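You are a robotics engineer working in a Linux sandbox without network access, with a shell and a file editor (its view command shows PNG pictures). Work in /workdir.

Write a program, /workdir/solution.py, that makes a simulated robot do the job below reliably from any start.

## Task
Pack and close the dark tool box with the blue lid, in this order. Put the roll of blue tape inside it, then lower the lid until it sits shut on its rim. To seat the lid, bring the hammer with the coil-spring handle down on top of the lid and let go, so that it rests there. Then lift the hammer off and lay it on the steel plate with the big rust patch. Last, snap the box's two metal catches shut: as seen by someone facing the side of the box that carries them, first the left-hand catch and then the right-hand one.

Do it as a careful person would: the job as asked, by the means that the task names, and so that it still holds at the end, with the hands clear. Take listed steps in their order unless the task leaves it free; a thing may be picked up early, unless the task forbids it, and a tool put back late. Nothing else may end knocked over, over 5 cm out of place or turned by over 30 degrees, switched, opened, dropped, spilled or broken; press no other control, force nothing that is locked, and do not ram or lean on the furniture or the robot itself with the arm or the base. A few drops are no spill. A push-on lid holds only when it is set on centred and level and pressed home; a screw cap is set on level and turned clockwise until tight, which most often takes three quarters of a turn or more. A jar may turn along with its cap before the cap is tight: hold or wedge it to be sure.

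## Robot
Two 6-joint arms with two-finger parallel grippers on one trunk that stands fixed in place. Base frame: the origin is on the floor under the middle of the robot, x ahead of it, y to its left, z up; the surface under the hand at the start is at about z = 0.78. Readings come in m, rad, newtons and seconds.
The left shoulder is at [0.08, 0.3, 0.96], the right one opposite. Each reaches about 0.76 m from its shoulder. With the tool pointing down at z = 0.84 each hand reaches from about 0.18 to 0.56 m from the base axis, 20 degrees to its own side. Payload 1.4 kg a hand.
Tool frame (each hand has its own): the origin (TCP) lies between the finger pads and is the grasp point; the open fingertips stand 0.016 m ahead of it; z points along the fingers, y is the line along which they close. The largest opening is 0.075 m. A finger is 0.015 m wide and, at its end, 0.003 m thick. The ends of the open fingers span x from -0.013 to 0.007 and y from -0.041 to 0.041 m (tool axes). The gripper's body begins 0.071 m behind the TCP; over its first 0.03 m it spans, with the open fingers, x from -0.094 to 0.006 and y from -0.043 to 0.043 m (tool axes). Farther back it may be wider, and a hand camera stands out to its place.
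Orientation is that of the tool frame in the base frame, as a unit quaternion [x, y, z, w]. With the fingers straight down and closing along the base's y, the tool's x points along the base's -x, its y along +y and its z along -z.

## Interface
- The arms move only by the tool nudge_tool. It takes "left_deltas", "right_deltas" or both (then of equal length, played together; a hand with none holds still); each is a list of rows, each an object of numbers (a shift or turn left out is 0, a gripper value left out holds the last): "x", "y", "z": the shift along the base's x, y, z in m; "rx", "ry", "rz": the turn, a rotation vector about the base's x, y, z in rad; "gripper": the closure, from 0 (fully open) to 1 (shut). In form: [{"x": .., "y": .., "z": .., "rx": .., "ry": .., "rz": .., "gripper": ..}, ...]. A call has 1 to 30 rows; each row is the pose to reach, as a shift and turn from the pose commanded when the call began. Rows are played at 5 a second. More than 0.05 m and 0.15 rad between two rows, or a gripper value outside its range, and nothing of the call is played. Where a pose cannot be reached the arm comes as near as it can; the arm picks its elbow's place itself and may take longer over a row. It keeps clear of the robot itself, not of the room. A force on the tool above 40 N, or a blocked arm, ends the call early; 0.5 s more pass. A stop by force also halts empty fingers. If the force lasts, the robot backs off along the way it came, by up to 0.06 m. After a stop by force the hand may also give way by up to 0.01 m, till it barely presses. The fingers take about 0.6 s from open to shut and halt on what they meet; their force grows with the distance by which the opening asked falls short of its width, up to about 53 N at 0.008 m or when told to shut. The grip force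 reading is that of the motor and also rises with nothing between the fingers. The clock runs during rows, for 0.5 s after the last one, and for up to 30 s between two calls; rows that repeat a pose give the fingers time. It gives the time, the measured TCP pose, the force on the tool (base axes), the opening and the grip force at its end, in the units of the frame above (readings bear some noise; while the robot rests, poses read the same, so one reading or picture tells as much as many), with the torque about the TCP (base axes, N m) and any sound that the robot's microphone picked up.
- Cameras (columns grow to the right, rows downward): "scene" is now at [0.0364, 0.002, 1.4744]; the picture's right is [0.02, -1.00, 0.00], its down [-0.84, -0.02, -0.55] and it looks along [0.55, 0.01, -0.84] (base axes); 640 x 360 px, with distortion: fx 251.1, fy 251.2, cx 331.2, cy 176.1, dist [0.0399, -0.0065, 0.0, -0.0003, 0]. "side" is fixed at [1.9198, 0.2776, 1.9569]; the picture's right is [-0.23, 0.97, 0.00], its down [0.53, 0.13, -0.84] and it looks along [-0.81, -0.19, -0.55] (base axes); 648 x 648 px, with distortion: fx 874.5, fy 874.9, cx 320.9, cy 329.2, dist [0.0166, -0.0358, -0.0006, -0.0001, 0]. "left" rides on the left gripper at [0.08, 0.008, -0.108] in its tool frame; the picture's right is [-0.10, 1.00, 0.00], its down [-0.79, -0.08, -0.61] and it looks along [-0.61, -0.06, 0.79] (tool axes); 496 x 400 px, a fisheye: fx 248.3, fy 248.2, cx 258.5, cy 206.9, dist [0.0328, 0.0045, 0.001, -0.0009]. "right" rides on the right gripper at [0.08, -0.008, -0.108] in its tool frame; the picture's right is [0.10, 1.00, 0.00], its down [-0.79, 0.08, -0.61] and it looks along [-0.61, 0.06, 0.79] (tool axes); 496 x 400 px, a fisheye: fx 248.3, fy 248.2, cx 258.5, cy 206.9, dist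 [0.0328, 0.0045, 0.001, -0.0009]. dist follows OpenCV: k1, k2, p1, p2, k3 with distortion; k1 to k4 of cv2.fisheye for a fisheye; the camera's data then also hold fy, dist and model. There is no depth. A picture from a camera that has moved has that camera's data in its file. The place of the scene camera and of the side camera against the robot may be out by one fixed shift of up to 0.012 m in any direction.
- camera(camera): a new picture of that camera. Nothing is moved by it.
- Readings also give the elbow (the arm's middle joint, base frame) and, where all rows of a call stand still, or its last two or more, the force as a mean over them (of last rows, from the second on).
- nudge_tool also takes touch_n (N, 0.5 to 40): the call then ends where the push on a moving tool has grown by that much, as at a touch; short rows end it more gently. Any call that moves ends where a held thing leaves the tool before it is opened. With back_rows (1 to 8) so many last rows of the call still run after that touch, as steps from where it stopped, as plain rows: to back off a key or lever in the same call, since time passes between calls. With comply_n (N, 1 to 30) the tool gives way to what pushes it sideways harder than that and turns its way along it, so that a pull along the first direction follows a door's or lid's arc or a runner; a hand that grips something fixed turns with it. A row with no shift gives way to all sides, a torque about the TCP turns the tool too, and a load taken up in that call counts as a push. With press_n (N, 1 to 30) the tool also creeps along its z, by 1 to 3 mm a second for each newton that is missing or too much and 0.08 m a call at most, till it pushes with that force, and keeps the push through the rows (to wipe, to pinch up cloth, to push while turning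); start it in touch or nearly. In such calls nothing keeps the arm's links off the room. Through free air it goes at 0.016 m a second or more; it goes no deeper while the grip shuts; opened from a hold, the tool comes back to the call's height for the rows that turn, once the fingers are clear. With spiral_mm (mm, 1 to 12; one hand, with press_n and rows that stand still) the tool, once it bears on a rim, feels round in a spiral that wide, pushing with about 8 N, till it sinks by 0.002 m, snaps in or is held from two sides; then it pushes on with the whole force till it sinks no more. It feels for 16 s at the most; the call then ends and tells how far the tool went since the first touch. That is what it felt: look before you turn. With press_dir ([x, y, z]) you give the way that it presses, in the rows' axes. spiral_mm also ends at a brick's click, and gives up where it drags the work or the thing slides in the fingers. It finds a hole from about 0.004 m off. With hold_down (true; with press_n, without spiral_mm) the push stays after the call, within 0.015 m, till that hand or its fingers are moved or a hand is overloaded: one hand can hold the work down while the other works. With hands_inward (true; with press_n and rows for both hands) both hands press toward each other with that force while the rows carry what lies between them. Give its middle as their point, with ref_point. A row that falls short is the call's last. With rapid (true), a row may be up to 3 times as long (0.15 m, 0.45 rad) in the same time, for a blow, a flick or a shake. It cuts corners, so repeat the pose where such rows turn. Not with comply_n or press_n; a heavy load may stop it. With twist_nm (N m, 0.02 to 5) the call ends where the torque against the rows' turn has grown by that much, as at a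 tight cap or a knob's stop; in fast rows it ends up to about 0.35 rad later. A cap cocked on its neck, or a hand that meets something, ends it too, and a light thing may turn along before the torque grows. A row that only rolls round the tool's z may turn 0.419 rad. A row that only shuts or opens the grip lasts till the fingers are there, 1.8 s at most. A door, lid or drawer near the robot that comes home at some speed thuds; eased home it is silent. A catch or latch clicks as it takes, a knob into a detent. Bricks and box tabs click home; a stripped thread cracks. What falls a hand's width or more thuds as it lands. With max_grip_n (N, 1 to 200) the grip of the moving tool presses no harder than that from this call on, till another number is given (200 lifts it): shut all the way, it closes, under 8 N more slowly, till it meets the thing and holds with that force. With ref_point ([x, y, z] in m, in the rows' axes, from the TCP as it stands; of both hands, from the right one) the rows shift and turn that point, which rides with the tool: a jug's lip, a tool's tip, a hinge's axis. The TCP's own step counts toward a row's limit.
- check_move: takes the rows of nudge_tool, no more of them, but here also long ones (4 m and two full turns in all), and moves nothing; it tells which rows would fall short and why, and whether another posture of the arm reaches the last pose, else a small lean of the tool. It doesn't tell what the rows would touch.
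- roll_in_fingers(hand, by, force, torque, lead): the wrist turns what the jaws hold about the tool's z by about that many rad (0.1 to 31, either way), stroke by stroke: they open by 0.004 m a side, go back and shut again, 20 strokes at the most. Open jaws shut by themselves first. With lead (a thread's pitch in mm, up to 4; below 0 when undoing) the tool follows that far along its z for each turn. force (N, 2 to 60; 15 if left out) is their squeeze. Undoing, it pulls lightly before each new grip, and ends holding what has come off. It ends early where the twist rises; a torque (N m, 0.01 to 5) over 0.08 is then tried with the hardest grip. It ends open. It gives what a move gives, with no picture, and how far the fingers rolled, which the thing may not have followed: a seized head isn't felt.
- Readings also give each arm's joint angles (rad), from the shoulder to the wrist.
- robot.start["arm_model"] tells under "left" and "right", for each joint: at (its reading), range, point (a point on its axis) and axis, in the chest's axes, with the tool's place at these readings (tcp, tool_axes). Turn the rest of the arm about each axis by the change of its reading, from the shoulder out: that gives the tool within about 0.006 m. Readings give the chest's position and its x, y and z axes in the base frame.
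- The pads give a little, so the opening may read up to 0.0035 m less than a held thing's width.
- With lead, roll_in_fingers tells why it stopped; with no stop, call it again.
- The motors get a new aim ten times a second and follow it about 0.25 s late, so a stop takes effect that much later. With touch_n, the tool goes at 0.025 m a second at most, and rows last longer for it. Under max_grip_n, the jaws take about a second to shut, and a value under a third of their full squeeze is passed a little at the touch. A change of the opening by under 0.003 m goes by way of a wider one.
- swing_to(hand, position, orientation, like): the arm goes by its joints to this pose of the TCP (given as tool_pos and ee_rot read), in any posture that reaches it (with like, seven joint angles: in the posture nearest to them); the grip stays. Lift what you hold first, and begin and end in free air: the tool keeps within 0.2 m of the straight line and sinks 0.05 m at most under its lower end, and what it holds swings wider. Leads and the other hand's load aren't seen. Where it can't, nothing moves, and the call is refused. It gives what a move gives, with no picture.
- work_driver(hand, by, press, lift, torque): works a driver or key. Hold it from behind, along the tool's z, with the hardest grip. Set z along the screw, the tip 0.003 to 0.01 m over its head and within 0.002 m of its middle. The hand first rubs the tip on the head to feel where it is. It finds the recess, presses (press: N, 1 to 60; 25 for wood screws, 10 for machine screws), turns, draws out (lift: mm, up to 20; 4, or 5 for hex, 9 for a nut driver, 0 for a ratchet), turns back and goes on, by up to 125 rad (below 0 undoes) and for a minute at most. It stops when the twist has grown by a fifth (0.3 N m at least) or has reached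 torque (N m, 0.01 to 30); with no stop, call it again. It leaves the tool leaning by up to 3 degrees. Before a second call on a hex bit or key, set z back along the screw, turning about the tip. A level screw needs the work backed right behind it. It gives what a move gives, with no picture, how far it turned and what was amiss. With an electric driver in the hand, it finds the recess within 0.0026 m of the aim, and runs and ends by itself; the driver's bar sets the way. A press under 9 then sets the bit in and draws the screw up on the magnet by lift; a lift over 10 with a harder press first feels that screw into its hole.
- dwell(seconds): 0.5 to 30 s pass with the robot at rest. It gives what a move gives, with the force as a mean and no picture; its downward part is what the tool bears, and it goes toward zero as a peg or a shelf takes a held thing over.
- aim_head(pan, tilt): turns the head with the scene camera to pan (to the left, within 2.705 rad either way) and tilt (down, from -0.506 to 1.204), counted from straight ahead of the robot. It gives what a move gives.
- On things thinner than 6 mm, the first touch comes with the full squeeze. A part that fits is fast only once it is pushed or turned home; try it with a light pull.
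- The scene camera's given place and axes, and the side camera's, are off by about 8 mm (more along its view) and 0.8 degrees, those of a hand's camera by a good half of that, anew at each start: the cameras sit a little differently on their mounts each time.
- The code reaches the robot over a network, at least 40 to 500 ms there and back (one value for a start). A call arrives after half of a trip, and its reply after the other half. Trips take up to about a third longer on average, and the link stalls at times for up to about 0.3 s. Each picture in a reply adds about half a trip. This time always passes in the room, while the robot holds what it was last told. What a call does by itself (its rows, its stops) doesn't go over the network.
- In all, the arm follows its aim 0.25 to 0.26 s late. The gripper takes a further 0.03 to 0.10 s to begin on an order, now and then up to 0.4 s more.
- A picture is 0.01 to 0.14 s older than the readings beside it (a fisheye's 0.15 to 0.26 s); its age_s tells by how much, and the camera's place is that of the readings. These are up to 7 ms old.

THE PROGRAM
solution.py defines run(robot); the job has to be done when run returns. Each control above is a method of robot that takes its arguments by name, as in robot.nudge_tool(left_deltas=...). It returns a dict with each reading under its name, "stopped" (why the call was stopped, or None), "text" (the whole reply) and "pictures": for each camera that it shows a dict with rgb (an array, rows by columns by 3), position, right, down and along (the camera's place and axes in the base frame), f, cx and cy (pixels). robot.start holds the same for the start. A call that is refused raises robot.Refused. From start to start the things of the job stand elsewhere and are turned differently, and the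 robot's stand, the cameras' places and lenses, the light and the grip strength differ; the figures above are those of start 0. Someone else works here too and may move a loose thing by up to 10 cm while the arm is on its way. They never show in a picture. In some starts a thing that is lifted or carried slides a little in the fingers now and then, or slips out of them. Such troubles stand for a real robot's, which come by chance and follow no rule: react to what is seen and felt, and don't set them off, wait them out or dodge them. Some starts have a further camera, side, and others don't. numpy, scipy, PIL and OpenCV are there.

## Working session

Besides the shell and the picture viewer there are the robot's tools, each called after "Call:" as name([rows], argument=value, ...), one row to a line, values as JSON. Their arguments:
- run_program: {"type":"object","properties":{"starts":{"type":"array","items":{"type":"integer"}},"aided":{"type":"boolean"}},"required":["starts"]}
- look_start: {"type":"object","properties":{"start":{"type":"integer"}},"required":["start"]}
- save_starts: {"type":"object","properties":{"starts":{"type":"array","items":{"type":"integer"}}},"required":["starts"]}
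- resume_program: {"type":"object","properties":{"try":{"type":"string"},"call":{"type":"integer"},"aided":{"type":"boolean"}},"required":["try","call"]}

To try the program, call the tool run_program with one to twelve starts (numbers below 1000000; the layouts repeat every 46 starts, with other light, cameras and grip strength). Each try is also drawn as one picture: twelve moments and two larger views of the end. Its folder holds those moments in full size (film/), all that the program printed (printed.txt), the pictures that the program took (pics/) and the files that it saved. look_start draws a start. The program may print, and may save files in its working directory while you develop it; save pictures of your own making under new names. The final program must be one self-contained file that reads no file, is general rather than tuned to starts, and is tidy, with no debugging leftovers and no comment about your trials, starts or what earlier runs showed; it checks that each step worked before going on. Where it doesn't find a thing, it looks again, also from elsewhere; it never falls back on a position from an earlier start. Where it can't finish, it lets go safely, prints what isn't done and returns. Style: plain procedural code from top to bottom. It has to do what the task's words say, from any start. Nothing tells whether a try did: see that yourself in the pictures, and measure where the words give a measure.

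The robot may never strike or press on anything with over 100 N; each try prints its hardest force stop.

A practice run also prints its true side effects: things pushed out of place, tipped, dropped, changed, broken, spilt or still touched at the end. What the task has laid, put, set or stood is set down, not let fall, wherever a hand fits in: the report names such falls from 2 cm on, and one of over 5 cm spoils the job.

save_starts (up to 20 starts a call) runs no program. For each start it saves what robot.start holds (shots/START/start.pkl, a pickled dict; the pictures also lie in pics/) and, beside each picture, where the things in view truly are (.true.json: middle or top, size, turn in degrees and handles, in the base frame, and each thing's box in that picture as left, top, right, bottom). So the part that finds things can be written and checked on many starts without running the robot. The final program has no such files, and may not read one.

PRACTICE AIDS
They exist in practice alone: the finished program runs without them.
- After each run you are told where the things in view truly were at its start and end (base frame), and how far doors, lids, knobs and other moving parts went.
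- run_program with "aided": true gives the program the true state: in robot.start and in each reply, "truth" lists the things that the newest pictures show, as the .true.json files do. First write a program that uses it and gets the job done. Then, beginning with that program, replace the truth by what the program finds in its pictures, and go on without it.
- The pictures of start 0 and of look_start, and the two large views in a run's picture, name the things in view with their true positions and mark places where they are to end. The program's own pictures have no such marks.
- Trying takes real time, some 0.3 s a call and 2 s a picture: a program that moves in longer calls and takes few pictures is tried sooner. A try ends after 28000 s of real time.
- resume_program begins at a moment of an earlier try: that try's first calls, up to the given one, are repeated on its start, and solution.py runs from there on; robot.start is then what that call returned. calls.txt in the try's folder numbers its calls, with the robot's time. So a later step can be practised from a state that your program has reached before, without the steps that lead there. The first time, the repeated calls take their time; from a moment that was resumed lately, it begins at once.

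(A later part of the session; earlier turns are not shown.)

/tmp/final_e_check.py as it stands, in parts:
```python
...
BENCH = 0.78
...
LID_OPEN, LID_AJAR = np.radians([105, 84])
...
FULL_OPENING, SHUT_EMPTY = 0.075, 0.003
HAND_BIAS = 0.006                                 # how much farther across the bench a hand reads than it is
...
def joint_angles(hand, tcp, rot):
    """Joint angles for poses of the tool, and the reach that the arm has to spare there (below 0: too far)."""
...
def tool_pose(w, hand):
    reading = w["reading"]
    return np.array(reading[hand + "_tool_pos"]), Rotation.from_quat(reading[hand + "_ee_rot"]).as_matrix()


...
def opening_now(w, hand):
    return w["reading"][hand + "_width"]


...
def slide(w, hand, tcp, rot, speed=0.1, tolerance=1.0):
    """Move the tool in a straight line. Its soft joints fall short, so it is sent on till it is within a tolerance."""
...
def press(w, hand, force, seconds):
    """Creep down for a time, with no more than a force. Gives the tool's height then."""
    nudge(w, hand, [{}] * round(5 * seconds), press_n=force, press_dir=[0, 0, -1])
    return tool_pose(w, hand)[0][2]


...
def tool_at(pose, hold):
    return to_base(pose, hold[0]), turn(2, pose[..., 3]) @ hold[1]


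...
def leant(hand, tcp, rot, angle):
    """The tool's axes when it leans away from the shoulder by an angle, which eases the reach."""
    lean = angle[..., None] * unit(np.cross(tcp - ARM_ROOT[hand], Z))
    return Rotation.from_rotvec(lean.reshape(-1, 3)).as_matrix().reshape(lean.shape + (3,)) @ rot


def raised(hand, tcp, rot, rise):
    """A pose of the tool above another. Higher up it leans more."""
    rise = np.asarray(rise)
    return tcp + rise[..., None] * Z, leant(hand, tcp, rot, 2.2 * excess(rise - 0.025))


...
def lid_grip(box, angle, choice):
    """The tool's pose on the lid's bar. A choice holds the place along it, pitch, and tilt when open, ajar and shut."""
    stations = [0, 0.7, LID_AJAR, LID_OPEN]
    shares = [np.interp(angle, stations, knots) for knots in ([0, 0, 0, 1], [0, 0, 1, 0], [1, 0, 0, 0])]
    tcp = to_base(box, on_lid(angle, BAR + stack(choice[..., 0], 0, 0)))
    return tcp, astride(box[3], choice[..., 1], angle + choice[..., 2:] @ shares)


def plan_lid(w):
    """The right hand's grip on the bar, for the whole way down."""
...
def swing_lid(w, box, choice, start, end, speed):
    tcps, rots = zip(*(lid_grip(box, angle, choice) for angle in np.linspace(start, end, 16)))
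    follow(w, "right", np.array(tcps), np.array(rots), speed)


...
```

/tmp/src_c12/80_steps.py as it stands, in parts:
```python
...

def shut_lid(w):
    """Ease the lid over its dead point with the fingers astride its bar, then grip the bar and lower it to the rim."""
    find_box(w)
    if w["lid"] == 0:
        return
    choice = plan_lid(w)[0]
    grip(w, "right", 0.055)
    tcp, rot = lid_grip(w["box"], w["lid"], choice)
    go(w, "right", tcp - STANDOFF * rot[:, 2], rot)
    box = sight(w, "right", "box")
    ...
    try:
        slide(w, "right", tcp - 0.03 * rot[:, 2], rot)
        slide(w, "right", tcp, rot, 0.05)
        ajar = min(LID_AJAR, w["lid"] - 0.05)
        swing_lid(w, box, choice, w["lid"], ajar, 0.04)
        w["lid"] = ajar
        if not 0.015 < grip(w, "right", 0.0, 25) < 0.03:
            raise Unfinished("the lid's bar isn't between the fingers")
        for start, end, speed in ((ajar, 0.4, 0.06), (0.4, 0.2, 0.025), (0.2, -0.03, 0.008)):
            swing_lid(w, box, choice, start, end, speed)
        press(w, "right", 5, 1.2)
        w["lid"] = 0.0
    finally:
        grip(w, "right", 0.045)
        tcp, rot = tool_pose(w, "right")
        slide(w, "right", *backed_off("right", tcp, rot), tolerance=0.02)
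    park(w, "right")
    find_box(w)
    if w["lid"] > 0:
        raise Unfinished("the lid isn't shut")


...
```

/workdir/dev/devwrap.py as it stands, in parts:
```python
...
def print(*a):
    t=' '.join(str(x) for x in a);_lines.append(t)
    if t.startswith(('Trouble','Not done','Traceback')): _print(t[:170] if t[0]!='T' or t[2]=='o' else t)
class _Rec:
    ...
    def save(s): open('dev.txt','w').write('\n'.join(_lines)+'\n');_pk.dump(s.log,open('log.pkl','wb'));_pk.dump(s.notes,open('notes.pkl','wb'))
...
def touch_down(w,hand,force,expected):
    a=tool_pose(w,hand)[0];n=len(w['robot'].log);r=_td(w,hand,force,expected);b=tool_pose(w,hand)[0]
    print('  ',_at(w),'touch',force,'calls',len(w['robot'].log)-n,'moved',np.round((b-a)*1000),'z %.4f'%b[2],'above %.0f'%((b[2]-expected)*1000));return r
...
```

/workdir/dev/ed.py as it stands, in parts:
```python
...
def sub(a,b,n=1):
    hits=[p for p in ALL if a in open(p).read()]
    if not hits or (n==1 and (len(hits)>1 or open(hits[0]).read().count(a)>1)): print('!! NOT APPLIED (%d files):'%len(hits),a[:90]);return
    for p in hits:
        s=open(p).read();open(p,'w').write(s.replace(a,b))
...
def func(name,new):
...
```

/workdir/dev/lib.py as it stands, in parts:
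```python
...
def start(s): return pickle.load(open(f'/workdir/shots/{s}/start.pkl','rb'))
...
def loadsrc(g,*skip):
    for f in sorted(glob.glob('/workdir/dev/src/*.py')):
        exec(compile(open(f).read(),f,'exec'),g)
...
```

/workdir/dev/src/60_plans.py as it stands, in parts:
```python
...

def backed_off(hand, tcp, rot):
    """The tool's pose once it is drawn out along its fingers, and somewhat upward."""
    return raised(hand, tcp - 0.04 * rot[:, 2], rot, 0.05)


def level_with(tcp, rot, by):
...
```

```bash
cd /workdir; cat > dev/t_lidrel.py <<'EOF'
"t_lidrel.py rundirs: the right arm's state round the release of the lid's bar"
import sys,pickle,numpy as np,os
np.set_printoptions(precision=3,suppress=True,linewidth=170)
out=[]
for path in sys.argv[1:]:
    if not os.path.exists(path+'/log.pkl'): continue
    log=pickle.load(open(path+'/log.pkl','rb'))
    for i,(n,k,r) in enumerate(log):
        if n=='nudge_tool' and k.get('press_n')==5 and 'right_deltas' in k and i+2<len(log):
            a,b,c=log[i-1][2],r,log[i+1][2]
            if 'time' not in a or 'time' not in c: continue
            p=[x for x in log[:i-1] if 'time' in x[2]][-1][2]
            s=int(path.split('start')[1])
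            out.append((c['right_joint angles'][3],'%s L%d elbow %.2f %.2f %.2f F %.0f %.0f %.0f jump %s dt %.1f y %.3f %s'%(path[-16:],s%46,*[x['right_joint angles'][3] for x in (a,b,c)],*[np.linalg.norm(x['right_contact_force']) for x in (a,b,c)],np.round(1000*(np.array(c['right_tool_pos'])-b['right_tool_pos'])),a['time']-p['time'],b['right_tool_pos'][1],c.get('stopped') or '')))
out.sort()
print(len(out))
for _,l in out[:25]: print(l)
EOF
python3 dev/t_lidrel.py runs/0[12]* runs/03[01]*
```

```text
104
uns/018_start259 L29 elbow 0.31 0.42 0.41 F 3 7 7 jump [3. 2. 7.] dt 4.8 y 0.075 
uns/022_start443 L29 elbow 0.30 0.43 0.43 F 6 7 4 jump [4. 5. 7.] dt 4.8 y 0.073 
uns/029_start351 L29 elbow 0.30 0.43 0.43 F 6 8 4 jump [5. 5. 7.] dt 5.1 y 0.071 
uns/019_start305 L29 elbow 0.28 0.46 0.45 F 6 8 7 jump [4. 4. 7.] dt 4.8 y 0.074 
uns/021_start397 L29 elbow 0.44 0.47 0.45 F 6 6 7 jump [4. 6. 7.] dt 4.8 y 0.069 
uns/025_start489 L29 elbow 0.34 0.47 0.46 F 6 11 5 jump [3. 6. 7.] dt 4.8 y 0.071 
uns/029_start213 L29 elbow 0.39 0.46 0.46 F 12 6 3 jump [5. 5. 8.] dt 4.8 y 0.073 
uns/031_start213 L29 elbow 0.41 0.47 0.46 F 10 9 6 jump [7. 6. 7.] dt 4.8 y 0.072 
runs/012_start75 L29 elbow 0.33 0.46 0.46 F 4 9 5 jump [3. 5. 6.] dt 3.8 y 0.064 
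runs/011_start29 L29 elbow 0.31 0.48 0.48 F 6 7 4 jump [3. 8. 3.] dt 5.1 y 0.086 
uns/014_start121 L29 elbow 0.46 0.52 0.52 F 10 10 6 jump [7. 4. 7.] dt 4.9 y 0.076 
uns/015_start213 L29 elbow 0.48 0.54 0.53 F 12 8 11 jump [8. 6. 8.] dt 4.8 y 0.072 
runs/018_start45 L45 elbow 0.46 0.53 0.53 F 8 8 3 jump [ 1. -0.  1.] dt 4.9 y 0.064 
uns/019_start232 L2 elbow 0.50 0.55 0.54 F 4 9 1 jump [1. 1. 2.] dt 5.0 y -0.081 
uns/013_start121 L29 elbow 0.51 0.56 0.56 F 11 8 5 jump [4. 7. 7.] dt 5.0 y 0.075 
runs/011_start2 L2 elbow 0.53 0.58 0.59 F 12 8 1 jump [2. 2. 2.] dt 4.9 y -0.084 
uns/015_start167 L29 elbow 0.55 0.60 0.59 F 11 4 7 jump [3. 4. 7.] dt 4.8 y 0.075 
uns/022_start489 L29 elbow 0.56 0.58 0.60 F 11 8 6 jump [6. 6. 7.] dt 4.8 y 0.071 
uns/019_start351 L29 elbow 0.62 0.65 0.63 F 5 8 4 jump [4. 4. 7.] dt 5.1 y 0.070 
uns/021_start278 L2 elbow 0.67 0.70 0.69 F 10 9 2 jump [1. 0. 3.] dt 4.8 y -0.079 
runs/031_start31 L31 elbow 0.64 0.71 0.71 F 6 9 2 jump [1. 5. 3.] dt 4.8 y 0.003 
runs/012_start48 L2 elbow 0.69 0.72 0.71 F 10 9 1 jump [1. 1. 2.] dt 4.9 y -0.081 
runs/015_start31 L31 elbow 0.66 0.72 0.72 F 8 11 8 jump [1. 5. 3.] dt 4.8 y 0.003 
runs/013_start94 L2 elbow 0.70 0.74 0.73 F 8 9 1 jump [1. 1. 2.] dt 5.1 y -0.082 
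uns/022_start324 L2 elbow 0.74 0.76 0.76 F 8 8 1 jump [1. 1. 2.] dt 4.8 y -0.079 
```

```bash
cd /workdir; cat dev/viz2.py | head -40; cat dev/ed.py; cat dev/build.sh; ls shots | head -60 | tr '\n' ' '; grep -h plan_lid runs/018_start259/dev.txt runs/018_start45/dev.txt runs/019_start232/dev.txt runs/031_start31/dev.txt runs/031_start213/dev.txt runs/018_start259/printed.txt runs/018_start45/printed.txt 2>/dev/null
```

```text
import sys; sys.path.insert(0,'/workdir/dev')
from lib import *
loadsrc(globals());exec(open('/workdir/dev/viz.py').read())
np.set_printoptions(precision=2,suppress=True,linewidth=250)
NAMES={'tape':'masking tape','hammer':'chipping hammer','plate':'rusty base plate','box':'tool box'}
def looks(path):
    "yield (index, doing, w, raw picture, truth) for each look of a logged run"
    log=pickle.load(open(path+'/log.pkl','rb'));notes={i:(d,s) for i,d,s in pickle.load(open(path+'/notes.pkl','rb'))};T={};reading=None
    for i,(n,k,r) in enumerate(log):
        if 'left_tool_pos' in r: reading=r
        for t in r.get('truth',[]): T[t['name']]=t
        if i in notes:
            d,s=notes[i];w={'camera shift':{h:np.zeros(3) for h in HANDS},'head shift':s.get('drift'),'head turn':np.zeros(3),'mishaps':0,**s,'reading':reading};p=dict(r['pictures'][k['camera']]);p['rgb']=cv2.imdecode(p['png'],1);p['name']=k['camera']
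            yield i,d,w,p,dict(T)
def true_of(T,name):
    t=T.get(NAMES[name])
    if t is None: return None
    if name=='box': return np.array([*t['centre'][:2],BENCH,wrap(np.radians(t['yaw']+180))])
    return np.array([*t['centre'][:2],BENCH+(BOX_HEIGHT+LID_HEIGHT if t['centre'][2]>0.94 else 0),0 if name=='tape' else np.radians(t['yaw'])])
def err_of(T,name,pose):
    t=true_of(T,name)
    if t is None: return np.zeros(4,int)
    e=pose-t;per=np.pi if name=='plate' else 2*np.pi;e[3]=0 if name=='tape' else (e[3]+per/2)%per-per/2
    return np.round(e*[1000,1000,1000,57.3]).astype(int)
_fe=fit_edges;last={}
def fit_edges(pic,pose,edges_of,*a,**k):
    r=_fe(pic,pose,edges_of,*a,**k);last.update(pic=pic,pose=pose,edges_of=edges_of,r=r);return r
def replay(w,p,name,*a):
    global look
    look=lambda w,n:prepare(w,n,p)
    try: return sight(dict(w),p["name"],name,*a)
    except Unfinished: return None
if __name__=='__main__':
    ims=[];want=sys.argv[1].split(',')
    for path in sys.argv[2:]:
        for i,d,w,p,T in looks(path):
            if d and d[0]=='sight' and (d[1] in want or str(i) in want):
                replay(w,p,d[1]);r=last['r']
                ims.append(label(draw_fit(last['pic'],last['pose'],r[2],last['edges_of'],1.0),'%s #%d %.2f %s'%(path.split('/')[-1],i,r[1],err_of(T,d[1],r[0]))))
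    cv2.imwrite('/workdir/dev/m0.png',tile(ims,4))
H='/workdir/dev/src/10_head.py';A='/workdir/dev/src/20_arm.py';P='/workdir/dev/src/30_pictures.py';T='/workdir/dev/src/35_things.py';M='/workdir/dev/src/50_motion.py';L='/workdir/dev/src/60_plans.py';F='/workdir/dev/src/70_finding.py';S='/workdir/dev/src/80_steps.py'
ALL=[H,A,P,T,M,L,F,S]
def sub(a,b,n=1):
    hits=[p for p in ALL if a in open(p).read()]
    if not hits or (n==1 and (len(hits)>1 or open(hits[0]).read().count(a)>1)): print('!! NOT APPLIED (%d files):'%len(hits),a[:90]);return
    for p in hits:
        s=open(p).read();open(p,'w').write(s.replace(a,b))
def between(a,b,new):
    "replace from the start of a up to the start of b (None: end of file)"
    hits=[p for p in ALL if a in open(p).read()]
    if len(hits)!=1: print('!! NOT APPLIED',a);return
    s=open(hits[0]).read();i=s.index(a);j=len(s) if b is None else s.index(b,i+1);open(hits[0],'w').write(s[:i]+new+s[j:])
def func(name,new):
    "replace a whole top-level function"
    import re
    hits=[p for p in ALL if '\ndef %s('%name in open(p).read()]
    if len(hits)!=1: print('!! NOT APPLIED',name);return
    s=open(hits[0]).read();i=s.index('\ndef %s('%name)+1;m=re.search(r'\n\n\n(?=[^\s])',s[i:]);j=len(s) if m is None else i+m.start()
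    if new.strip(): s=s[:i]+new.strip('\n')+(s[j:] if m else '\n')
    else: s=s[:i]+s[j+3:] if m else s[:i].rstrip('\n')+'\n'
    open(hits[0],'w').write(s)
#!/bin/bash
# build.sh [extra files...]
cd /workdir; cat dev/src/*.py "$@" > solution.py; python3 -m py_compile solution.py
0 1 10 11 12 13 14 15 16 17 18 19 2 20 21 22 23 24 25 26 27 28 29 3 30 31 32 33 34 35 36 37 38 39 4 40 41 42 43 44 45 46 47 48 49 5 50 51 52 53 54 55 56 57 58 59 6 7 8 9    plan_lid 1s 1.25 [-0.045  0.739 -0.179  0.001  0.627]
   plan_lid 1s 0.26 [-0.045  0.64  -0.202  0.001  0.148]
   plan_lid 1s 0.39 [-0.045  0.722 -0.13  -0.001  0.185]
   plan_lid 1s 0.46 [-0.045  0.717 -0.169 -0.001  0.25 ]
   plan_lid 1s 1.27 [-0.045  0.734 -0.18  -0.006  0.636]
```

```bash
cd /workdir; cat > dev/t_lidplan.py <<'EOF'
import sys; sys.path.insert(0,'/workdir/dev')
from lib import *
import json,glob
loadsrc(globals())
np.set_printoptions(precision=3,suppress=True,linewidth=200)
def world(s):
    T={}
    for f in glob.glob('/workdir/shots/%d/pics/*.true.json'%s):
        d=json.load(open(f));d=d if isinstance(d,list) else d.get('things',d)
        for t in d: T[t['name']]=t
    b=T['tool box'];box=np.array([*b['centre'][:2],BENCH,(np.radians(b['yaw']+180)+np.pi)%(2*np.pi)-np.pi])
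    return dict(box=box,lid=LID_OPEN,tape=None,hammer=None,grinder=None,held=None,**{'open catches':['left','right']})
if __name__=='__main__':
  for s in range(46):
    w=world(s);c,v=plan_lid(w)
    sp=[joint_angles('right',*lid_grip(w['box'],a,c))[1] for a in (LID_OPEN,LID_AJAR,0.7,0.35,0)]
    b2=w['box']+[0,HAND_BIAS,0,0]
    q,sp2=joint_angles('right',*lid_grip(b2,-0.03,c))
    if sp2<0.03: print(s,w['box'],'cost %.2f'%v,c,'spare',np.round(np.array(sp)*1000),'biased %.0f'%(1000*sp2),q)
EOF
python3 dev/t_lidplan.py
```

```text
2 [ 0.643 -0.091  0.78  -0.209] cost 0.34 [-0.045  0.705 -0.144  0.001  0.17 ] spare [201. 192.  93.  56.  23.] biased 17 [ 0.445  0.858  0.755  0.874 -0.316  0.598]
8 [ 0.574 -0.02   0.78   0.   ] cost 0.21 [-0.045  0.644 -0.173  0.001  0.092] spare [197. 191. 101.  66.  34.] biased 28 [ 0.603  0.756  0.901  0.906 -0.304  0.532]
13 [ 0.612 -0.087  0.78  -0.035] cost 0.21 [-0.045  0.654 -0.161 -0.001  0.072] spare [158. 156.  84.  58.  34.] biased 30 [ 0.46   0.749  0.92   0.865 -0.263  0.426]
19 [ 0.683 -0.066  0.78   0.244] cost 1.66 [-0.045  0.826 -0.128  0.005  0.011] spare [20. 29. 12. 13. 16.] biased 14 [ 0.408  0.921  0.707  0.696 -0.133  0.098]
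29 [ 0.654  0.052  0.78  -0.349] cost 1.20 [-0.045  0.739 -0.176 -0.006  0.607] spare [248. 217.  56.  30.  12.] biased 3 [ 0.625  1.093  0.458  0.736 -0.338  1.048]
30 [ 0.614 -0.067  0.78  -0.157] cost 0.27 [-0.045  0.673 -0.164  0.     0.134] spare [211. 202. 101.  63.  28.] biased 22 [ 0.505  0.809  0.822  0.902 -0.325  0.596]
31 [ 0.62  -0.008  0.78  -0.192] cost 0.47 [-0.045  0.716 -0.167 -0.     0.255] spare [235. 218.  95.  54.  18.] biased 10 [ 0.587  0.928  0.643  0.898 -0.349  0.74 ]
38 [0.576 0.04  0.78  0.052] cost 0.33 [-0.045  0.703 -0.14   0.     0.156] spare [193. 185.  91.  55.  23.] biased 17 [ 0.681  0.86   0.749  0.879 -0.307  0.57 ]
43 [ 0.668 -0.12   0.78   0.   ] cost 0.35 [-0.045  0.742 -0.119  0.     0.09 ] spare [95. 99. 51. 36. 23.] biased 20 [ 0.355  0.844  0.801  0.774 -0.194  0.304]
45 [0.52  0.063 0.78  0.   ] cost 0.26 [-0.045  0.644 -0.2    0.001  0.147] spare [259. 244. 120.  72.  29.] biased 21 [ 0.788  0.806  0.811  0.972 -0.368  0.722]
```

```bash
cd /workdir; python3 - <<'EOF'
import pickle,glob,numpy as np,os
for path in sorted(glob.glob('runs/0[123]*')):
    if not os.path.exists(path+'/log.pkl'): continue
    log=pickle.load(open(path+'/log.pkl','rb'))
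    for i,(n,k,r) in enumerate(log):
        if n=='nudge_tool' and k.get('press_n')==5 and 'right_deltas' in k and i+2<len(log):
            a=log[i-1];p=log[i-2][2]
            if 'time' not in a[2] or 'time' not in p: continue
            rows=len(a[1]['right_deltas']);dt=a[2]['time']-p['time']
            if dt<rows*0.2+0.4: print(path,rows,round(dt,1),a[2]['text'][:100].replace('\n',' | '),a[2]['stopped'])
EOF
cat > solution.py <<'EOF'
def run(robot):
    print(robot.start['text']);print({k:v for k,v in robot.start.items() if k not in('text','pictures','truth','arm_model')})
    raise SystemError('probe only')
EOF
```

```text
runs/012_start75 21 3.8 time: 99.3 | left_tool_pos: [0.2183, 0.5187, 1.0307] | left_ee_rot: [-0.441, 0.868, 0.107, 0.203] | left_c None
```

Call:
resume_program(try="032_start9521", call=48, aided=false)

```text
start 9521: the program crashed; ended at 101 s after 0 calls; force stops 0; side effects: tool box lid is still touched; picture: runs/036_start9521/film.png
truly, at the start (base frame, m): masking tape middle [0.313, 0.232, 0.792], turned 90.0 degrees; tool box middle [0.52, 0.063, 0.841], turned 180.0 degrees; tool box lid middle [0.52, -0.112, 0.998], turned to 105.0 degrees (shut 0.0, open 105.0); chipping hammer middle [0.47, 0.359, 0.794], turned -180.0 degrees; rusty base plate middle [0.4, -0.358, 0.784], turned 173.0 degrees; left tool box catch middle [0.632, 0.193, 0.879], turned to 90.0 degrees (shut 0.0, open 90.0); right tool box catch middle [0.408, 0.193, 0.879], turned to 90.0 degrees (shut 0.0, open 90.0); fine grinding disc middle [0.498, 0.52, 0.789], turned 120.0 degrees; tube offcut middle [0.51, -0.52, 0.792], turned 110.0 degrees; tube offcut middle [0.595, -0.5, 0.792], turned -170.0 degrees; small bolt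 middle [0.414, 0.6, 0.784], turned 90.0 degrees; small bolt middle [0.374, 0.6, 0.784], turned 90.0 degrees; tube offcut middle [0.55, -0.585, 0.792], turned 150.0 degrees; wire brush middle [0.65, 0.55, 0.8], turned 90.0 degrees; fibre sanding disc middle [0.518, 0.681, 0.782], turned 120.0 degrees; fibre sanding disc middle [0.509, 0.691, 0.784], turned 160.0 degrees
truly, at the end (base frame, m): tool box middle [0.521, 0.064, 0.842], turned -180.0 degrees; tool box lid middle [0.521, 0.066, 0.947], turned to -0.0 degrees (shut 0.0, open 105.0); chipping hammer middle [0.47, 0.359, 0.794], turned -180.0 degrees; rusty base plate middle [0.4, -0.358, 0.784], turned 173.0 degrees; left tool box catch middle [0.633, 0.195, 0.879], turned to 90.0 degrees (shut 0.0, open 90.0); right tool box catch middle [0.409, 0.193, 0.879], turned to 90.0 degrees (shut 0.0, open 90.0); small bolt middle [0.374, 0.6, 0.784], turned 90.0 degrees; socket switch middle [0.274, 0.745, 0.834], turned to 10.0 degrees (shut -10.0, open 10.0); small bolt middle [0.414, 0.6, 0.784], turned 90.0 degrees; grinder plug middle [0.275, 0.83, 0.842], turned 90.0 degrees; fine grinding disc middle [0.498, 0.52, 0.789], turned 120.0 degrees; fibre sanding disc middle [0.509, 0.691, 0.784], turned 160.0 degrees; fibre sanding disc middle [0.518, 0.681, 0.782], turned 120.0 degrees; spindle lock button middle [0.825, 0.295, 0.87], slid to -0.0 (shut 0.0, open 0.004); coarse grinding disc middle [0.807, 0.283, 0.797], turned -171.0 degrees
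truly, parts that move: tool box lid turns from 0 (shut) to 105 (open) degrees: 105 at the start, -0 to 105 on the way, -0 at the end; left tool box catch turns from 0 (shut) to 90 (open) degrees: 90 at the start, 90 to 90 on the way, 90 at the end; right tool box catch turns from 0 (shut) to 90 (open) degrees: 90 at the start, 90 to 90 on the way, 90 at the end; socket switch turns from -10 (shut) to 10 (open) degrees: 10 at the start, 10 to 10 on the way, 10 at the end; spindle lock button slides from 0 (shut) to 4 (open) mm: -0 at the start, -0 to -0 on the way, -0 at the end
time: 101.2
left_tool_pos: [0.2151, 0.518, 1.0257]
left_ee_rot: [-0.445, 0.867, 0.1, 0.201]
left_contact_force: [2.4, 0.6, 1.1]
left_wrist_torque: [0.06, 0.02, 0.05]
left_width: 0.0356
left_finger_force: 0.2
left_joint angles: [-0.955, -0.253, 0.0, 1.883, 1.059, 1.564, -0.005]
left_elbow: [0.0338, 0.2599, 1.219]
right_tool_pos: [0.4792, 0.0622, 0.9829]
right_ee_rot: [0.025, 0.948, 0.052, 0.314]
right_contact_force: [-7.7, -8.4, 2.2]
right_wrist_torque: [0.13, 0.16, -0.06]
right_width: 0.0219
right_finger_force: 21.3
right_joint angles: [0.771, 0.82, 0.0, 0.73, 1.045, 1.936, 0.721]
right_elbow: [0.2114, -0.1526, 1.1399]
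right joints allow a turn about the tool's z of: [1.222, -2.793]
chest position: [-0.0001, 0.0, 0.9599]
chest axes: [[1.0, 0.0, 0.0002], [0.0, 1.0, 0.0001], [-0.0002, -0.0001, 1.0]]
head pan, tilt: [0.045, 0.885]
{'stopped': None, 'time': 101.2, 'left_tool_pos': [0.2151, 0.518, 1.0257], 'left_ee_rot': [-0.445, 0.867, 0.1, 0.201], 'left_contact_force': [2.4, 0.6, 1.1], 'left_wrist_torque': [0.06, 0.02, 0.05], 'left_width': 0.0356, 'left_finger_force': 0.2, 'left_joint angles': [-0.955, -0.253, 0.0, 1.883, 1.059, 1.564, -0.005], 'left_elbow': [0.0338, 0.2599, 1.219], 'right_tool_pos': [0.4792, 0.0622, 0.9829], 'right_ee_rot': [0.025, 0.948, 0.052, 0.314], 'right_contact_force': [-7.7, -8.4, 2.2], 'right_wrist_torque': [0.13, 0.16, -0.06], 'right_width': 0.0219, 'right_finger_force': 21.3, 'right_joint angles': [0.771, 0.82, 0.0, 0.73, 1.045, 1.936, 0.721], 'right_elbow': [0.2114, -0.1526, 1.1399], "right joints allow a turn about the tool's z of": [1.222, -2.793], 'chest position': [-0.0001, 0.0, 0.9599], 'chest axes': [[1.0, 0.0, 0.0002], [0.0, 1.0, 0.0001], [-0.0002, -0.0001, 1.0]], 'head pan, tilt': [0.045, 0.885]}
Traceback (most recent call last):
  File "solution.py", line 3, in run
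    raise SystemError('probe only')
SystemError: probe only
```

```bash
cd /workdir; python3 - <<'EOF'
import pickle,numpy as np
log=pickle.load(open('runs/012_start75/log.pkl','rb'))
for i,(n,k,r) in enumerate(log):
    if n=='nudge_tool' and k.get('press_n')==5 and 'right_deltas' in k:
        print(log[i-1][2]['text']);print(log[i-1][1]['right_deltas'][-1])
EOF
cat > dev/stop_after_lid.py <<'EOF'


class _Stop(BaseException): pass
def seat_lid(w):
    w['robot'].save();raise _Stop('stopped on purpose after the lid')
EOF
dev/build.sh dev/devwrap.py dev/stop_after_lid.py; python3 -c "print(9521%46)"
```

```text
time: 99.3
left_tool_pos: [0.2183, 0.5187, 1.0307]
left_ee_rot: [-0.441, 0.868, 0.107, 0.203]
left_contact_force: [0.7, 1.6, 0.3]
left_wrist_torque: [0.01, -0.04, -0.05]
left_width: 0.0364
left_finger_force: 0.0
left_joint angles: [-0.939, -0.25, 0.0, 1.862, 1.066, 1.58, -0.002]
left_elbow: [0.0327, 0.2626, 1.2168]
right_tool_pos: [0.6125, 0.0625, 0.9936]
right_ee_rot: [0.261, 0.862, 0.204, 0.383]
right_contact_force: [-3.1, -2.9, 1.1]
right_wrist_torque: [0.09, -0.11, 0.3]
right_width: 0.0208
right_finger_force: 24.5
right_joint angles: [0.604, 1.11, 0.0, 0.325, 0.852, 1.888, 1.047]
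right_elbow: [0.2718, -0.1531, 1.0769]
right hand out of reach, approached as far as the arm can: row 15 (row 15: the arm is stretched; short by 0.003 m and 0.0 rad)
right joints allow a turn about the tool's z of: [0.0, 0.0]
chest position: [-0.0, -0.0003, 0.96]
chest axes: [[1.0, 0.0, 0.0001], [0.0, 1.0, 0.0001], [-0.0001, -0.0001, 1.0]]
head pan, tilt: [0.126, 0.855]
{'x': 0.006368367455083512, 'y': 0.01666795774347942, 'z': -0.02289411362810645, 'rx': -0.056519532275901084, 'ry': 0.021594556181497523, 'rz': -2.775980969780538e-17}
45
```

Call:
run_program(starts=[9521], aided=true)

```text
start 9521: the program crashed; ended at 117 s after 54 calls; force stops 0; side effects: none; picture: runs/037_start9521/film.png
truly, at the start (base frame, m): masking tape middle [0.313, 0.232, 0.792], turned 90.0 degrees; tool box middle [0.52, 0.063, 0.841], turned 180.0 degrees; tool box lid middle [0.52, -0.112, 0.998], turned to 105.0 degrees (shut 0.0, open 105.0); chipping hammer middle [0.47, 0.359, 0.794], turned -180.0 degrees; rusty base plate middle [0.4, -0.358, 0.784], turned 173.0 degrees; left tool box catch middle [0.632, 0.193, 0.879], turned to 90.0 degrees (shut 0.0, open 90.0); right tool box catch middle [0.408, 0.193, 0.879], turned to 90.0 degrees (shut 0.0, open 90.0); fine grinding disc middle [0.498, 0.52, 0.789], turned 120.0 degrees; tube offcut middle [0.51, -0.52, 0.792], turned 110.0 degrees; tube offcut middle [0.595, -0.5, 0.792], turned -170.0 degrees; small bolt middle [0.414, 0.6, 0.784], turned 90.0 degrees; small bolt middle [0.374, 0.6, 0.784], turned 90.0 degrees; tube offcut middle [0.55, -0.585, 0.792], turned 150.0 degrees; wire brush middle [0.65, 0.55, 0.8], turned 90.0 degrees; fibre sanding disc middle [0.518, 0.681, 0.782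], turned 120.0 degrees; fibre sanding disc middle [0.509, 0.691, 0.784], turned 160.0 degrees
truly, at the end (base frame, m): masking tape middle [0.468, 0.05, 0.796], turned 11.0 degrees; tool box middle [0.522, 0.065, 0.842], turned -180.0 degrees; tool box lid middle [0.522, 0.067, 0.947], turned to -0.0 degrees (shut 0.0, open 105.0); chipping hammer middle [0.47, 0.359, 0.794], turned -180.0 degrees; rusty base plate middle [0.4, -0.358, 0.784], turned 173.0 degrees; left tool box catch middle [0.633, 0.195, 0.879], turned to 90.0 degrees (shut 0.0, open 90.0); right tool box catch middle [0.409, 0.193, 0.879], turned to 90.0 degrees (shut 0.0, open 90.0); vice jaw middle [0.198, -0.76, 0.85], slid to -0.0 (shut 0.0, open 0.08); small bolt middle [0.374, 0.6, 0.784], turned 90.0 degrees; socket switch middle [0.274, 0.745, 0.834], turned to 10.0 degrees (shut -10.0, open 10.0); vice screw bar middle [0.123, -0.76, 0.826], turned to -0.0 degrees (shut 0.0, open 200.0); small bolt middle [0.414, 0.6, 0.784], turned 90.0 degrees; fine grinding disc middle [0.498, 0.52, 0.789], turned 120.0 degrees; tube offcut middle [0.51, -0.52, 0.792], turned 110.0 degrees; tube offcut middle [0.55, -0.585, 0.792], turned 150.0 degrees; fibre sanding disc middle [0.509, 0.691, 0.784], turned 160.0 degrees
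truly, parts that move: tool box lid turns from 0 (shut) to 105 (open) degrees: 105 at the start, -0 to 105 on the way, -0 at the end; left tool box catch turns from 0 (shut) to 90 (open) degrees: 90 at the start, 90 to 90 on the way, 90 at the end; right tool box catch turns from 0 (shut) to 90 (open) degrees: 90 at the start, 90 to 90 on the way, 90 at the end; socket switch turns from -10 (shut) to 10 (open) degrees: 10 at the start, 10 to 10 on the way, 10 at the end; vice jaw slides from 0 (shut) to 80 (open) mm: -0 at the start, -0 to -0 on the way, -0 at the end; spindle lock button slides from 0 (shut) to 4 (open) mm: -0 at the start, -0 to -0 on the way, -0 at the end; vice screw bar turns from 0 (shut) to 200 (open) degrees: -0 at the start, -0 to -0 on the way, -0 at the end
Traceback (most recent call last):
  File "solution.py", line 1695, in run
    try: _run(rec)
         ~~~~^^^^^
  File "solution.py", line 1581, in run
    if attempt(w, aim, step):
       ~~~~~~~^^^^^^^^^^^^^^
  File "solution.py", line 1690, in attempt
    return _att(w,aim,s)
  File "solution.py", line 1562, in attempt
    step(w)
    ~~~~^^^
  File "solution.py", line 1686, in s
    try: step(w)
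         ~~~~^^^
  File "solution.py", line 1711, in seat_lid
    w['robot'].save();raise _Stop('stopped on purpose after the lid')
                      ^^^^^^^^^^^^^^^^^^^^^^^^^^^^^^^^^^^^^^^^^^^^^^^
<run_path>._Stop: stopped on purpose after the lid
```

```bash
cd /workdir; cat runs/037_start9521/dev.txt | tail -12; python3 - <<'EOF'
import pickle,numpy as np
for p in ('runs/037_start9521','runs/018_start45','runs/031_start213'):
  log=pickle.load(open(p+'/log.pkl','rb'))
  for i,(n,k,r) in enumerate(log):
    if n=='nudge_tool' and k.get('press_n')==5 and 'right_deltas' in k:
        print(p)
        for j in range(i-7,i+4):
            r=log[j][2]
            if 'time' in r: print(j,r['time'],len(log[j][1].get('right_deltas',[])),r['right_tool_pos'],r['right_joint angles'],r['right_contact_force'],r['right_width'],[l for l in r['text'].split('\n') if 'reach' in l or 'stop' in l])
EOF
```

```text
   #31 t63 touch 7 calls 2 moved [  2.  -1. -23.] z 0.8011 above 2
   #35 t68 sight left box [0.94] err [ 9 -1 -4 -1] lid 1.83
   #36 t68 sight left tape [1.0] err [ 0 -2  8  0] 
Done: put the tape in the box
   #38 t76 find_box [0.92] err [2 3 0 1] lid 1.83
   plan_lid 1s 0.27 [-0.045  0.65  -0.195 -0.001  0.149]
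   #41 t84 sight right box [0.7] err [13  7 -3  0] lid 1.83
   #45 t93 shut right 0.0222
   #47  thud
   #52  row 4 (row 4: the arm can't take that pose from this posture; short by 0.006 m and 0.0 rad)
   #54 t117 find_box [0.92] err [-4  3  0  1] lid 0.00
Done: shut the lid
runs/037_start9521
42 86.3 4 [0.4622, -0.1528, 0.9853] [-0.035, 0.501, 0.0, 2.402, -1.422, 0.618, 1.696] [-5.1, -1.0, 1.4] 0.055 []
43 88.2 6 [0.4866, -0.1358, 0.9859] [0.017, 0.546, 0.0, 2.304, -1.368, 0.684, 1.681] [-2.8, -3.8, 1.5] 0.055 []
44 90.5 8 [0.4898, -0.0969, 1.0059] [0.126, 0.351, 0.0, 2.229, -0.881, 0.794, 1.426] [4.9, 0.6, -3.5] 0.055 []
45 93.2 1 [0.4911, -0.0969, 1.011] [0.127, 0.34, 0.0, 2.225, -0.878, 0.803, 1.438] [-2.1, -2.4, 0.9] 0.0222 []
46 97.9 20 [0.4836, 0.036, 1.0034] [0.637, 0.482, 0.0, 1.309, 0.583, 1.648, 0.78] [-5.3, -1.6, -1.6] 0.0223 []
47 100.2 8 [0.4829, 0.0587, 0.9816] [0.705, 0.641, 0.0, 1.089, 0.745, 1.756, 0.764] [-6.3, -5.0, -4.5] 0.0219 []
48 105.1 21 [0.481, 0.0626, 0.9827] [0.77, 0.831, 0.0, 0.712, 1.051, 1.937, 0.716] [-7.9, -8.1, 3.3] 0.022 []
49 107.0 6 [0.4811, 0.0622, 0.9824] [0.77, 0.824, 0.0, 0.73, 1.038, 1.941, 0.716] [-2.4, -2.5, 8.3] 0.022 []
50 108.5 1 [0.4812, 0.0635, 0.9841] [0.77, 0.822, 0.0, 0.726, 1.037, 1.936, 0.717] [-0.3, -0.6, 0.7] 0.0456 []
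51 110.5 7 [0.4674, 0.0683, 1.0338] [0.799, 0.834, 0.0, 0.513, 1.201, 1.957, 0.737] [1.9, 0.9, -0.4] 0.0456 []
52 112.0 4 [0.4577, 0.0607, 1.0691] [0.803, 0.855, 0.0, 0.321, 1.342, 1.957, 0.742] [2.0, 1.6, 1.7] 0.0456 ["right hand out of reach, approached as far as the arm can: row 4 (row 4: the arm can't take that pose from this posture; short by 0.006 m and 0.0 rad)"]
runs/018_start45
39 77.6 5 [0.4673, -0.1461, 0.987] [-0.014, 0.492, 0.0, 2.379, -1.37, 0.637, 1.674] [-1.7, -0.6, -1.2] 0.0551 []
40 79.6 6 [0.4869, -0.1284, 0.9934] [0.038, 0.522, 0.0, 2.297, -1.34, 0.7, 1.665] [-2.0, -4.9, 1.1] 0.0551 []
41 81.9 8 [0.4902, -0.0915, 1.0101] [0.14, 0.344, 0.0, 2.22, -0.867, 0.808, 1.438] [-3.4, -2.7, -2.1] 0.0551 []
42 84.5 1 [0.4914, -0.0908, 1.0145] [0.143, 0.337, 0.0, 2.217, -0.867, 0.817, 1.438] [-0.2, -3.4, -0.4] 0.0226 []
43 89.2 20 [0.4844, 0.0416, 0.9994] [0.644, 0.531, 0.0, 1.232, 0.646, 1.648, 0.787] [-8.9, -4.8, -5.4] 0.0225 []
44 91.5 8 [0.4836, 0.0593, 0.9818] [0.709, 0.689, 0.0, 0.988, 0.833, 1.768, 0.757] [-9.0, -8.3, -5.8] 0.0222 []
45 96.4 21 [0.4825, 0.0641, 0.9833] [0.771, 0.956, 0.0, 0.463, 1.213, 1.941, 0.719] [-4.8, -6.0, 2.9] 0.0223 []
46 98.3 6 [0.4822, 0.0638, 0.9828] [0.773, 0.922, 0.0, 0.534, 1.168, 1.948, 0.717] [-2.5, -2.1, 7.1] 0.0223 []
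47 100.2 1 [0.483, 0.0637, 0.984] [0.771, 0.92, 0.0, 0.534, 1.166, 1.948, 0.716] [2.0, 1.8, 1.9] 0.0451 []
48 102.1 7 [0.4805, 0.0766, 1.024] [0.791, 0.972, 0.0, 0.293, 1.271, 1.951, 0.738] [0.2, -0.4, 0.1] 0.0451 ["right hand out of reach, approached as far as the arm can: row 5 (row 5: the arm can't take that pose from this posture; short by 0.012 m and 0.0 rad)"]
49 103.3 5 [0.47, 0.0681, 1.021] [0.794, 0.949, 0.0, 0.33, 1.309, 1.951, 0.738] [0.4, -2.2, -1.2] 0.0451 ["right hand out of reach, approached as far as the arm can: row 3 (row 3: the arm can't take that pose from this posture; short by 0.013 m and 0.017 rad)"]
runs/031_start213
42 82.0 4 [0.5063, -0.1264, 0.9947] [0.187, 0.44, 0.0, 2.459, -1.401, 1.293, 1.649] [-4.1, -1.4, 2.0] 0.0552 []
43 83.8 6 [0.5372, -0.1164, 0.9986] [0.202, 0.489, 0.0, 2.32, -1.299, 1.319, 1.646] [-5.1, -2.4, -0.5] 0.0552 []
44 86.0 8 [0.5559, -0.0858, 1.0191] [0.278, 0.363, 0.0, 2.154, -0.857, 1.41, 1.497] [-1.0, -2.2, -2.1] 0.0552 []
45 88.6 1 [0.557, -0.0851, 1.0268] [0.281, 0.356, 0.0, 2.147, -0.862, 1.419, 1.491] [-0.2, -2.0, -1.1] 0.0234 []
46 93.0 19 [0.6057, 0.0423, 1.0213] [0.576, 0.792, 0.0, 0.876, 0.52, 1.854, 1.051] [-4.5, -4.9, -3.9] 0.0224 []
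47 95.2 8 [0.6038, 0.0578, 0.9933] [0.597, 0.902, 0.0, 0.74, 0.62, 1.859, 1.08] [-7.1, -5.3, -4.2] 0.0207 []
48 100.0 21 [0.6126, 0.0696, 0.993] [0.618, 1.075, 0.0, 0.412, 0.784, 1.911, 1.082] [-7.2, -6.6, 1.6] 0.0204 []
49 101.8 6 [0.6147, 0.0718, 0.9931] [0.62, 1.051, 0.0, 0.473, 0.728, 1.915, 1.082] [4.3, 4.2, 7.0] 0.0204 []
50 102.8 1 [0.6218, 0.0782, 1.0004] [0.621, 1.063, 0.0, 0.459, 0.681, 1.918, 1.086] [4.2, 1.1, 3.7] 0.0452 []
51 104.7 6 [0.5848, 0.0674, 1.0322] [0.648, 0.866, 0.0, 0.667, 0.719, 1.941, 1.103] [1.8, 1.1, -1.1] 0.0454 []
52 106.3 5 [0.5882, 0.0701, 1.0746] [0.648, 0.843, 0.0, 0.606, 0.707, 1.943, 1.103] [-4.4, -4.7, -4.8] 0.0454 []
```

```bash
cd /workdir; cat > dev/t_thud.py <<'EOF'
import sys,pickle,numpy as np,os
rows=[]
for path in sys.argv[1:]:
    if not os.path.exists(path+'/log.pkl'): continue
    log=pickle.load(open(path+'/log.pkl','rb'))
    for i,(n,k,r) in enumerate(log):
        if n=='nudge_tool' and k.get('press_n')==5 and 'right_deltas' in k and i+2<len(log):
            if not all('time' in log[j][2] for j in range(i-4,i+1)): continue
            z=[log[j][2]['right_tool_pos'][2] for j in range(i-3,i+1)]
            heard=[(j-i,log[j][2].get('heard')) for j in range(i-5,i+3) if log[j][2].get('heard')]
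            s=int(path.split('start')[1])
            rows.append((z[1]-z[3],'%s L%d  above shut after stage 1: %.0f, after stage 2: %.0f mm'%(path[-16:],s%46,1000*(z[0]-z[3]),1000*(z[1]-z[3])),heard))
rows.sort(key=lambda r:r[0])
print(len(rows),'with sound',sum(bool(r[2]) for r in rows))
for r in rows[:22]: print(r[1],r[2])
print('...')
for r in rows[22:]:
    if r[2]: print(r[1],r[2])
print(np.percentile([1000*r[0] for r in rows],[0,10,25,50,75,90,100]))
EOF
python3 dev/t_thud.py runs/01[3-9]* runs/02* runs/03*
```

```text
89 with sound 49
runs/018_start45 L45  above shut after stage 1: 17, after stage 2: -1 mm [(-2, 'thud')]
ns/037_start9521 L45  above shut after stage 1: 21, after stage 2: -1 mm [(-2, 'thud')]
uns/029_start351 L29  above shut after stage 1: 30, after stage 2: 0 mm [(-2, 'thud')]
uns/031_start213 L29  above shut after stage 1: 28, after stage 2: 0 mm [(-2, 'thud')]
uns/018_start259 L29  above shut after stage 1: 28, after stage 2: 0 mm [(-2, 'thud')]
uns/029_start213 L29  above shut after stage 1: 27, after stage 2: 0 mm [(-2, 'thud')]
uns/021_start397 L29  above shut after stage 1: 28, after stage 2: 1 mm [(-2, 'thud')]
uns/022_start443 L29  above shut after stage 1: 25, after stage 2: 1 mm [(-2, 'thud')]
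uns/015_start167 L29  above shut after stage 1: 30, after stage 2: 1 mm [(-2, 'thud')]
uns/025_start489 L29  above shut after stage 1: 29, after stage 2: 1 mm [(-2, 'thud')]
uns/015_start213 L29  above shut after stage 1: 30, after stage 2: 1 mm [(-2, 'thud')]
uns/019_start305 L29  above shut after stage 1: 31, after stage 2: 1 mm [(-2, 'thud')]
uns/022_start489 L29  above shut after stage 1: 31, after stage 2: 1 mm [(-2, 'thud')]
uns/013_start121 L29  above shut after stage 1: 29, after stage 2: 1 mm [(-2, 'thud')]
uns/014_start121 L29  above shut after stage 1: 33, after stage 2: 1 mm [(-2, 'thud')]
uns/019_start351 L29  above shut after stage 1: 35, after stage 2: 1 mm [(-2, 'thud')]
runs/015_start27 L27  above shut after stage 1: 25, after stage 2: 3 mm []
uns/022_start324 L2  above shut after stage 1: 30, after stage 2: 3 mm [(-1, 'thud')]
runs/015_start25 L25  above shut after stage 1: 28, after stage 2: 4 mm []
uns/015_start140 L2  above shut after stage 1: 31, after stage 2: 6 mm [(-1, 'thud')]
uns/021_start278 L2  above shut after stage 1: 30, after stage 2: 7 mm [(-1, 'thud')]
runs/016_start41 L41  above shut after stage 1: 31, after stage 2: 9 mm []
...
runs/013_start94 L2  above shut after stage 1: 31, after stage 2: 9 mm [(-1, 'thud')]
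uns/018_start186 L2  above shut after stage 1: 32, after stage 2: 9 mm [(-1, 'thud')]
uns/019_start232 L2  above shut after stage 1: 31, after stage 2: 13 mm [(-1, 'thud')]
runs/014_start17 L17  above shut after stage 1: 31, after stage 2: 14 mm [(-1, 'thud')]
uns/019_start136 L44  above shut after stage 1: 33, after stage 2: 15 mm [(-1, 'thud')]
runs/015_start28 L28  above shut after stage 1: 33, after stage 2: 16 mm [(-1, 'thud')]
uns/031_start186 L2  above shut after stage 1: 32, after stage 2: 17 mm [(-1, 'thud')]
runs/014_start24 L24  above shut after stage 1: 34, after stage 2: 17 mm [(-1, 'thud')]
uns/021_start100 L8  above shut after stage 1: 34, after stage 2: 17 mm [(-1, 'thud')]
runs/016_start38 L38  above shut after stage 1: 35, after stage 2: 18 mm [(-1, 'thud')]
runs/031_start26 L26  above shut after stage 1: 34, after stage 2: 18 mm [(-1, 'thud')]
runs/014_start18 L18  above shut after stage 1: 36, after stage 2: 18 mm [(-1, 'thud')]
runs/015_start32 L32  above shut after stage 1: 36, after stage 2: 19 mm [(-1, 'thud')]
s/029_start42518 L14  above shut after stage 1: 35, after stage 2: 19 mm [(-1, 'thud')]
runs/018_start44 L44  above shut after stage 1: 36, after stage 2: 19 mm [(-1, 'thud')]
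runs/013_start5 L5  above shut after stage 1: 36, after stage 2: 19 mm [(-1, 'thud')]
runs/016_start37 L37  above shut after stage 1: 35, after stage 2: 19 mm [(-1, 'thud')]
uns/022_start370 L2  above shut after stage 1: 34, after stage 2: 20 mm [(-1, 'thud')]
runs/013_start1 L1  above shut after stage 1: 36, after stage 2: 20 mm [(-1, 'thud')]
uns/013_start135 L43  above shut after stage 1: 38, after stage 2: 20 mm [(-1, 'thud')]
runs/015_start30 L30  above shut after stage 1: 36, after stage 2: 20 mm [(-1, 'thud')]
uns/022_start273 L43  above shut after stage 1: 37, after stage 2: 20 mm [(-1, 'thud')]
runs/025_start44 L44  above shut after stage 1: 36, after stage 2: 20 mm [(-1, 'thud')]
runs/016_start39 L39  above shut after stage 1: 39, after stage 2: 21 mm [(-1, 'thud')]
runs/013_start95 L3  above shut after stage 1: 39, after stage 2: 22 mm [(-1, 'thud')]
uns/016_start181 L43  above shut after stage 1: 39, after stage 2: 23 mm [(-1, 'thud')]
/031_start793761 L31  above shut after stage 1: 39, after stage 2: 25 mm [(0, 'thud')]
runs/016_start31 L31  above shut after stage 1: 40, after stage 2: 25 mm [(0, 'thud')]
runs/031_start31 L31  above shut after stage 1: 39, after stage 2: 25 mm [(0, 'thud')]
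runs/015_start31 L31  above shut after stage 1: 41, after stage 2: 27 mm [(0, 'thud')]
[-1.    1.    9.4  18.1  19.8  21.12 27.2 ]
```

```bash
cd /workdir; python3 - <<'EOF'
exec(open('dev/ed.py').read())
func('grip','''
def insist(action, *arguments, **options):
    """Do what must not be left halfway. A stop by force halts arm and fingers, so it is then begun anew."""
    for _ in range(2):
        with suppress(Unfinished):
            return action(*arguments, **options)
    return action(*arguments, **options)


def grip(w, hand, opening, force=200):
    """Move the fingers to an opening and give the one that they reach."""
    insist(nudge, w, hand, [{"gripper": float(np.clip(1 - opening / FULL_OPENING, 0, 1))}], max_grip_n=force)
    return opening_now(w, hand)
''')
func('backed_off','''
def backed_off(hand, tcp, rot):
    """The tool's pose once it is drawn out along its fingers, and somewhat upward."""
    return eased(hand, *raised(hand, tcp - 0.04 * rot[:, 2], rot, 0.05))
''')
func('above','''
def eased(hand, tcp, rot):
    """A pose of the tool, leant further where the elbow would straighten: a straight arm can't tell forces."""
    rots = leant(hand, tcp, rot, np.linspace(0, 0.2, 21))
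    return tcp, rots[np.minimum(joint_angles(hand, tcp, rots)[1], 0.018).argmax()]


def above(hand, pose, hold, rise):
    """The tool's pose at a height over a hold on a thing."""
    return eased(hand, *raised(hand, *tool_at(pose, hold), rise))
''')
sub('''def shut_lid(w):
''','''def ease_lid_home(w, box, choice, start):
    """Lower the gripped lid, the last part slowly. The soft arm sags under it, so the rim may come early."""
    angles = np.linspace(0.45, -0.03, 7)
    swing_lid(w, box, choice, start, angles[0], 0.06)
    for before, after in zip(angles, angles[1:]):
        height = tool_pose(w, "right")[0][2]
        swing_lid(w, box, choice, before, after, 0.005)
        if height - tool_pose(w, "right")[0][2] < 0.002:
            break
    touch_down(w, "right", 5, lid_grip(box, 0.0, choice)[0][2])


def shut_lid(w):
''')
sub('''        for start, end, speed in ((ajar, 0.4, 0.06), (0.4, 0.2, 0.025), (0.2, -0.03, 0.008)):
            swing_lid(w, box, choice, start, end, speed)
        press(w, "right", 5, 1.2)
''','''        ease_lid_home(w, box, choice, ajar)
''')
sub('''        tcp, rot = tool_pose(w, "right")
        slide(w, "right", *backed_off("right", tcp, rot), tolerance=0.02)
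''','''        insist(slide, w, "right", *backed_off("right", *tool_pose(w, "right")), tolerance=0.02)
''')
EOF
cat > dev/stop_after_lid.py <<'EOF'


def seat_lid(w):
    w['robot'].save();raise SystemExit(3)
def pack_tape(w):
    pass
EOF
cat > dev/t_home.py <<'EOF'
"t_home.py rundirs: the lid's last calls"
import sys,pickle,numpy as np
for p in sys.argv[1:]:
    log=pickle.load(open(p+'/log.pkl','rb'))
    i=[j for j,(n,k,r) in enumerate(log) if k.get('max_grip_n')==25][-1]
    e=[j for j,(n,k,r) in enumerate(log) if j>i and n=='camera'][0]
    o=[j for j in range(i+1,e) if 'max_grip_n' in log[j][1]][0];z0=log[o-1][2]['right_tool_pos'][2]
    T={};b=[]
    for n,k,r in log[:e+1]:
        for t in r.get('truth',[]):
            if t['name']=='tool box': b.append(t['centre'][:2])
    s=int(p.split('start')[1])
    print(s,'L%d'%(s%46),' '.join('%s%.0f(%.2f,%.0fN)%s%s%s'%('P' if 'press_n' in k else 'G' if 'max_grip_n' in k else '',1000*(r['right_tool_pos'][2]-z0),r['right_joint angles'][3],np.linalg.norm(r['right_contact_force']),'THUD' if r.get('heard') else '','REACH' if 'out of reach' in r['text'] else '','STOP' if r['stopped'] else '') for n,k,r in log[i+1:e-1]),'box',np.round(1000*(np.array(b[-1])-b[0])) if b else '')
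EOF
dev/build.sh dev/devwrap.py dev/stop_after_lid.py
```

```text
(no output)
```

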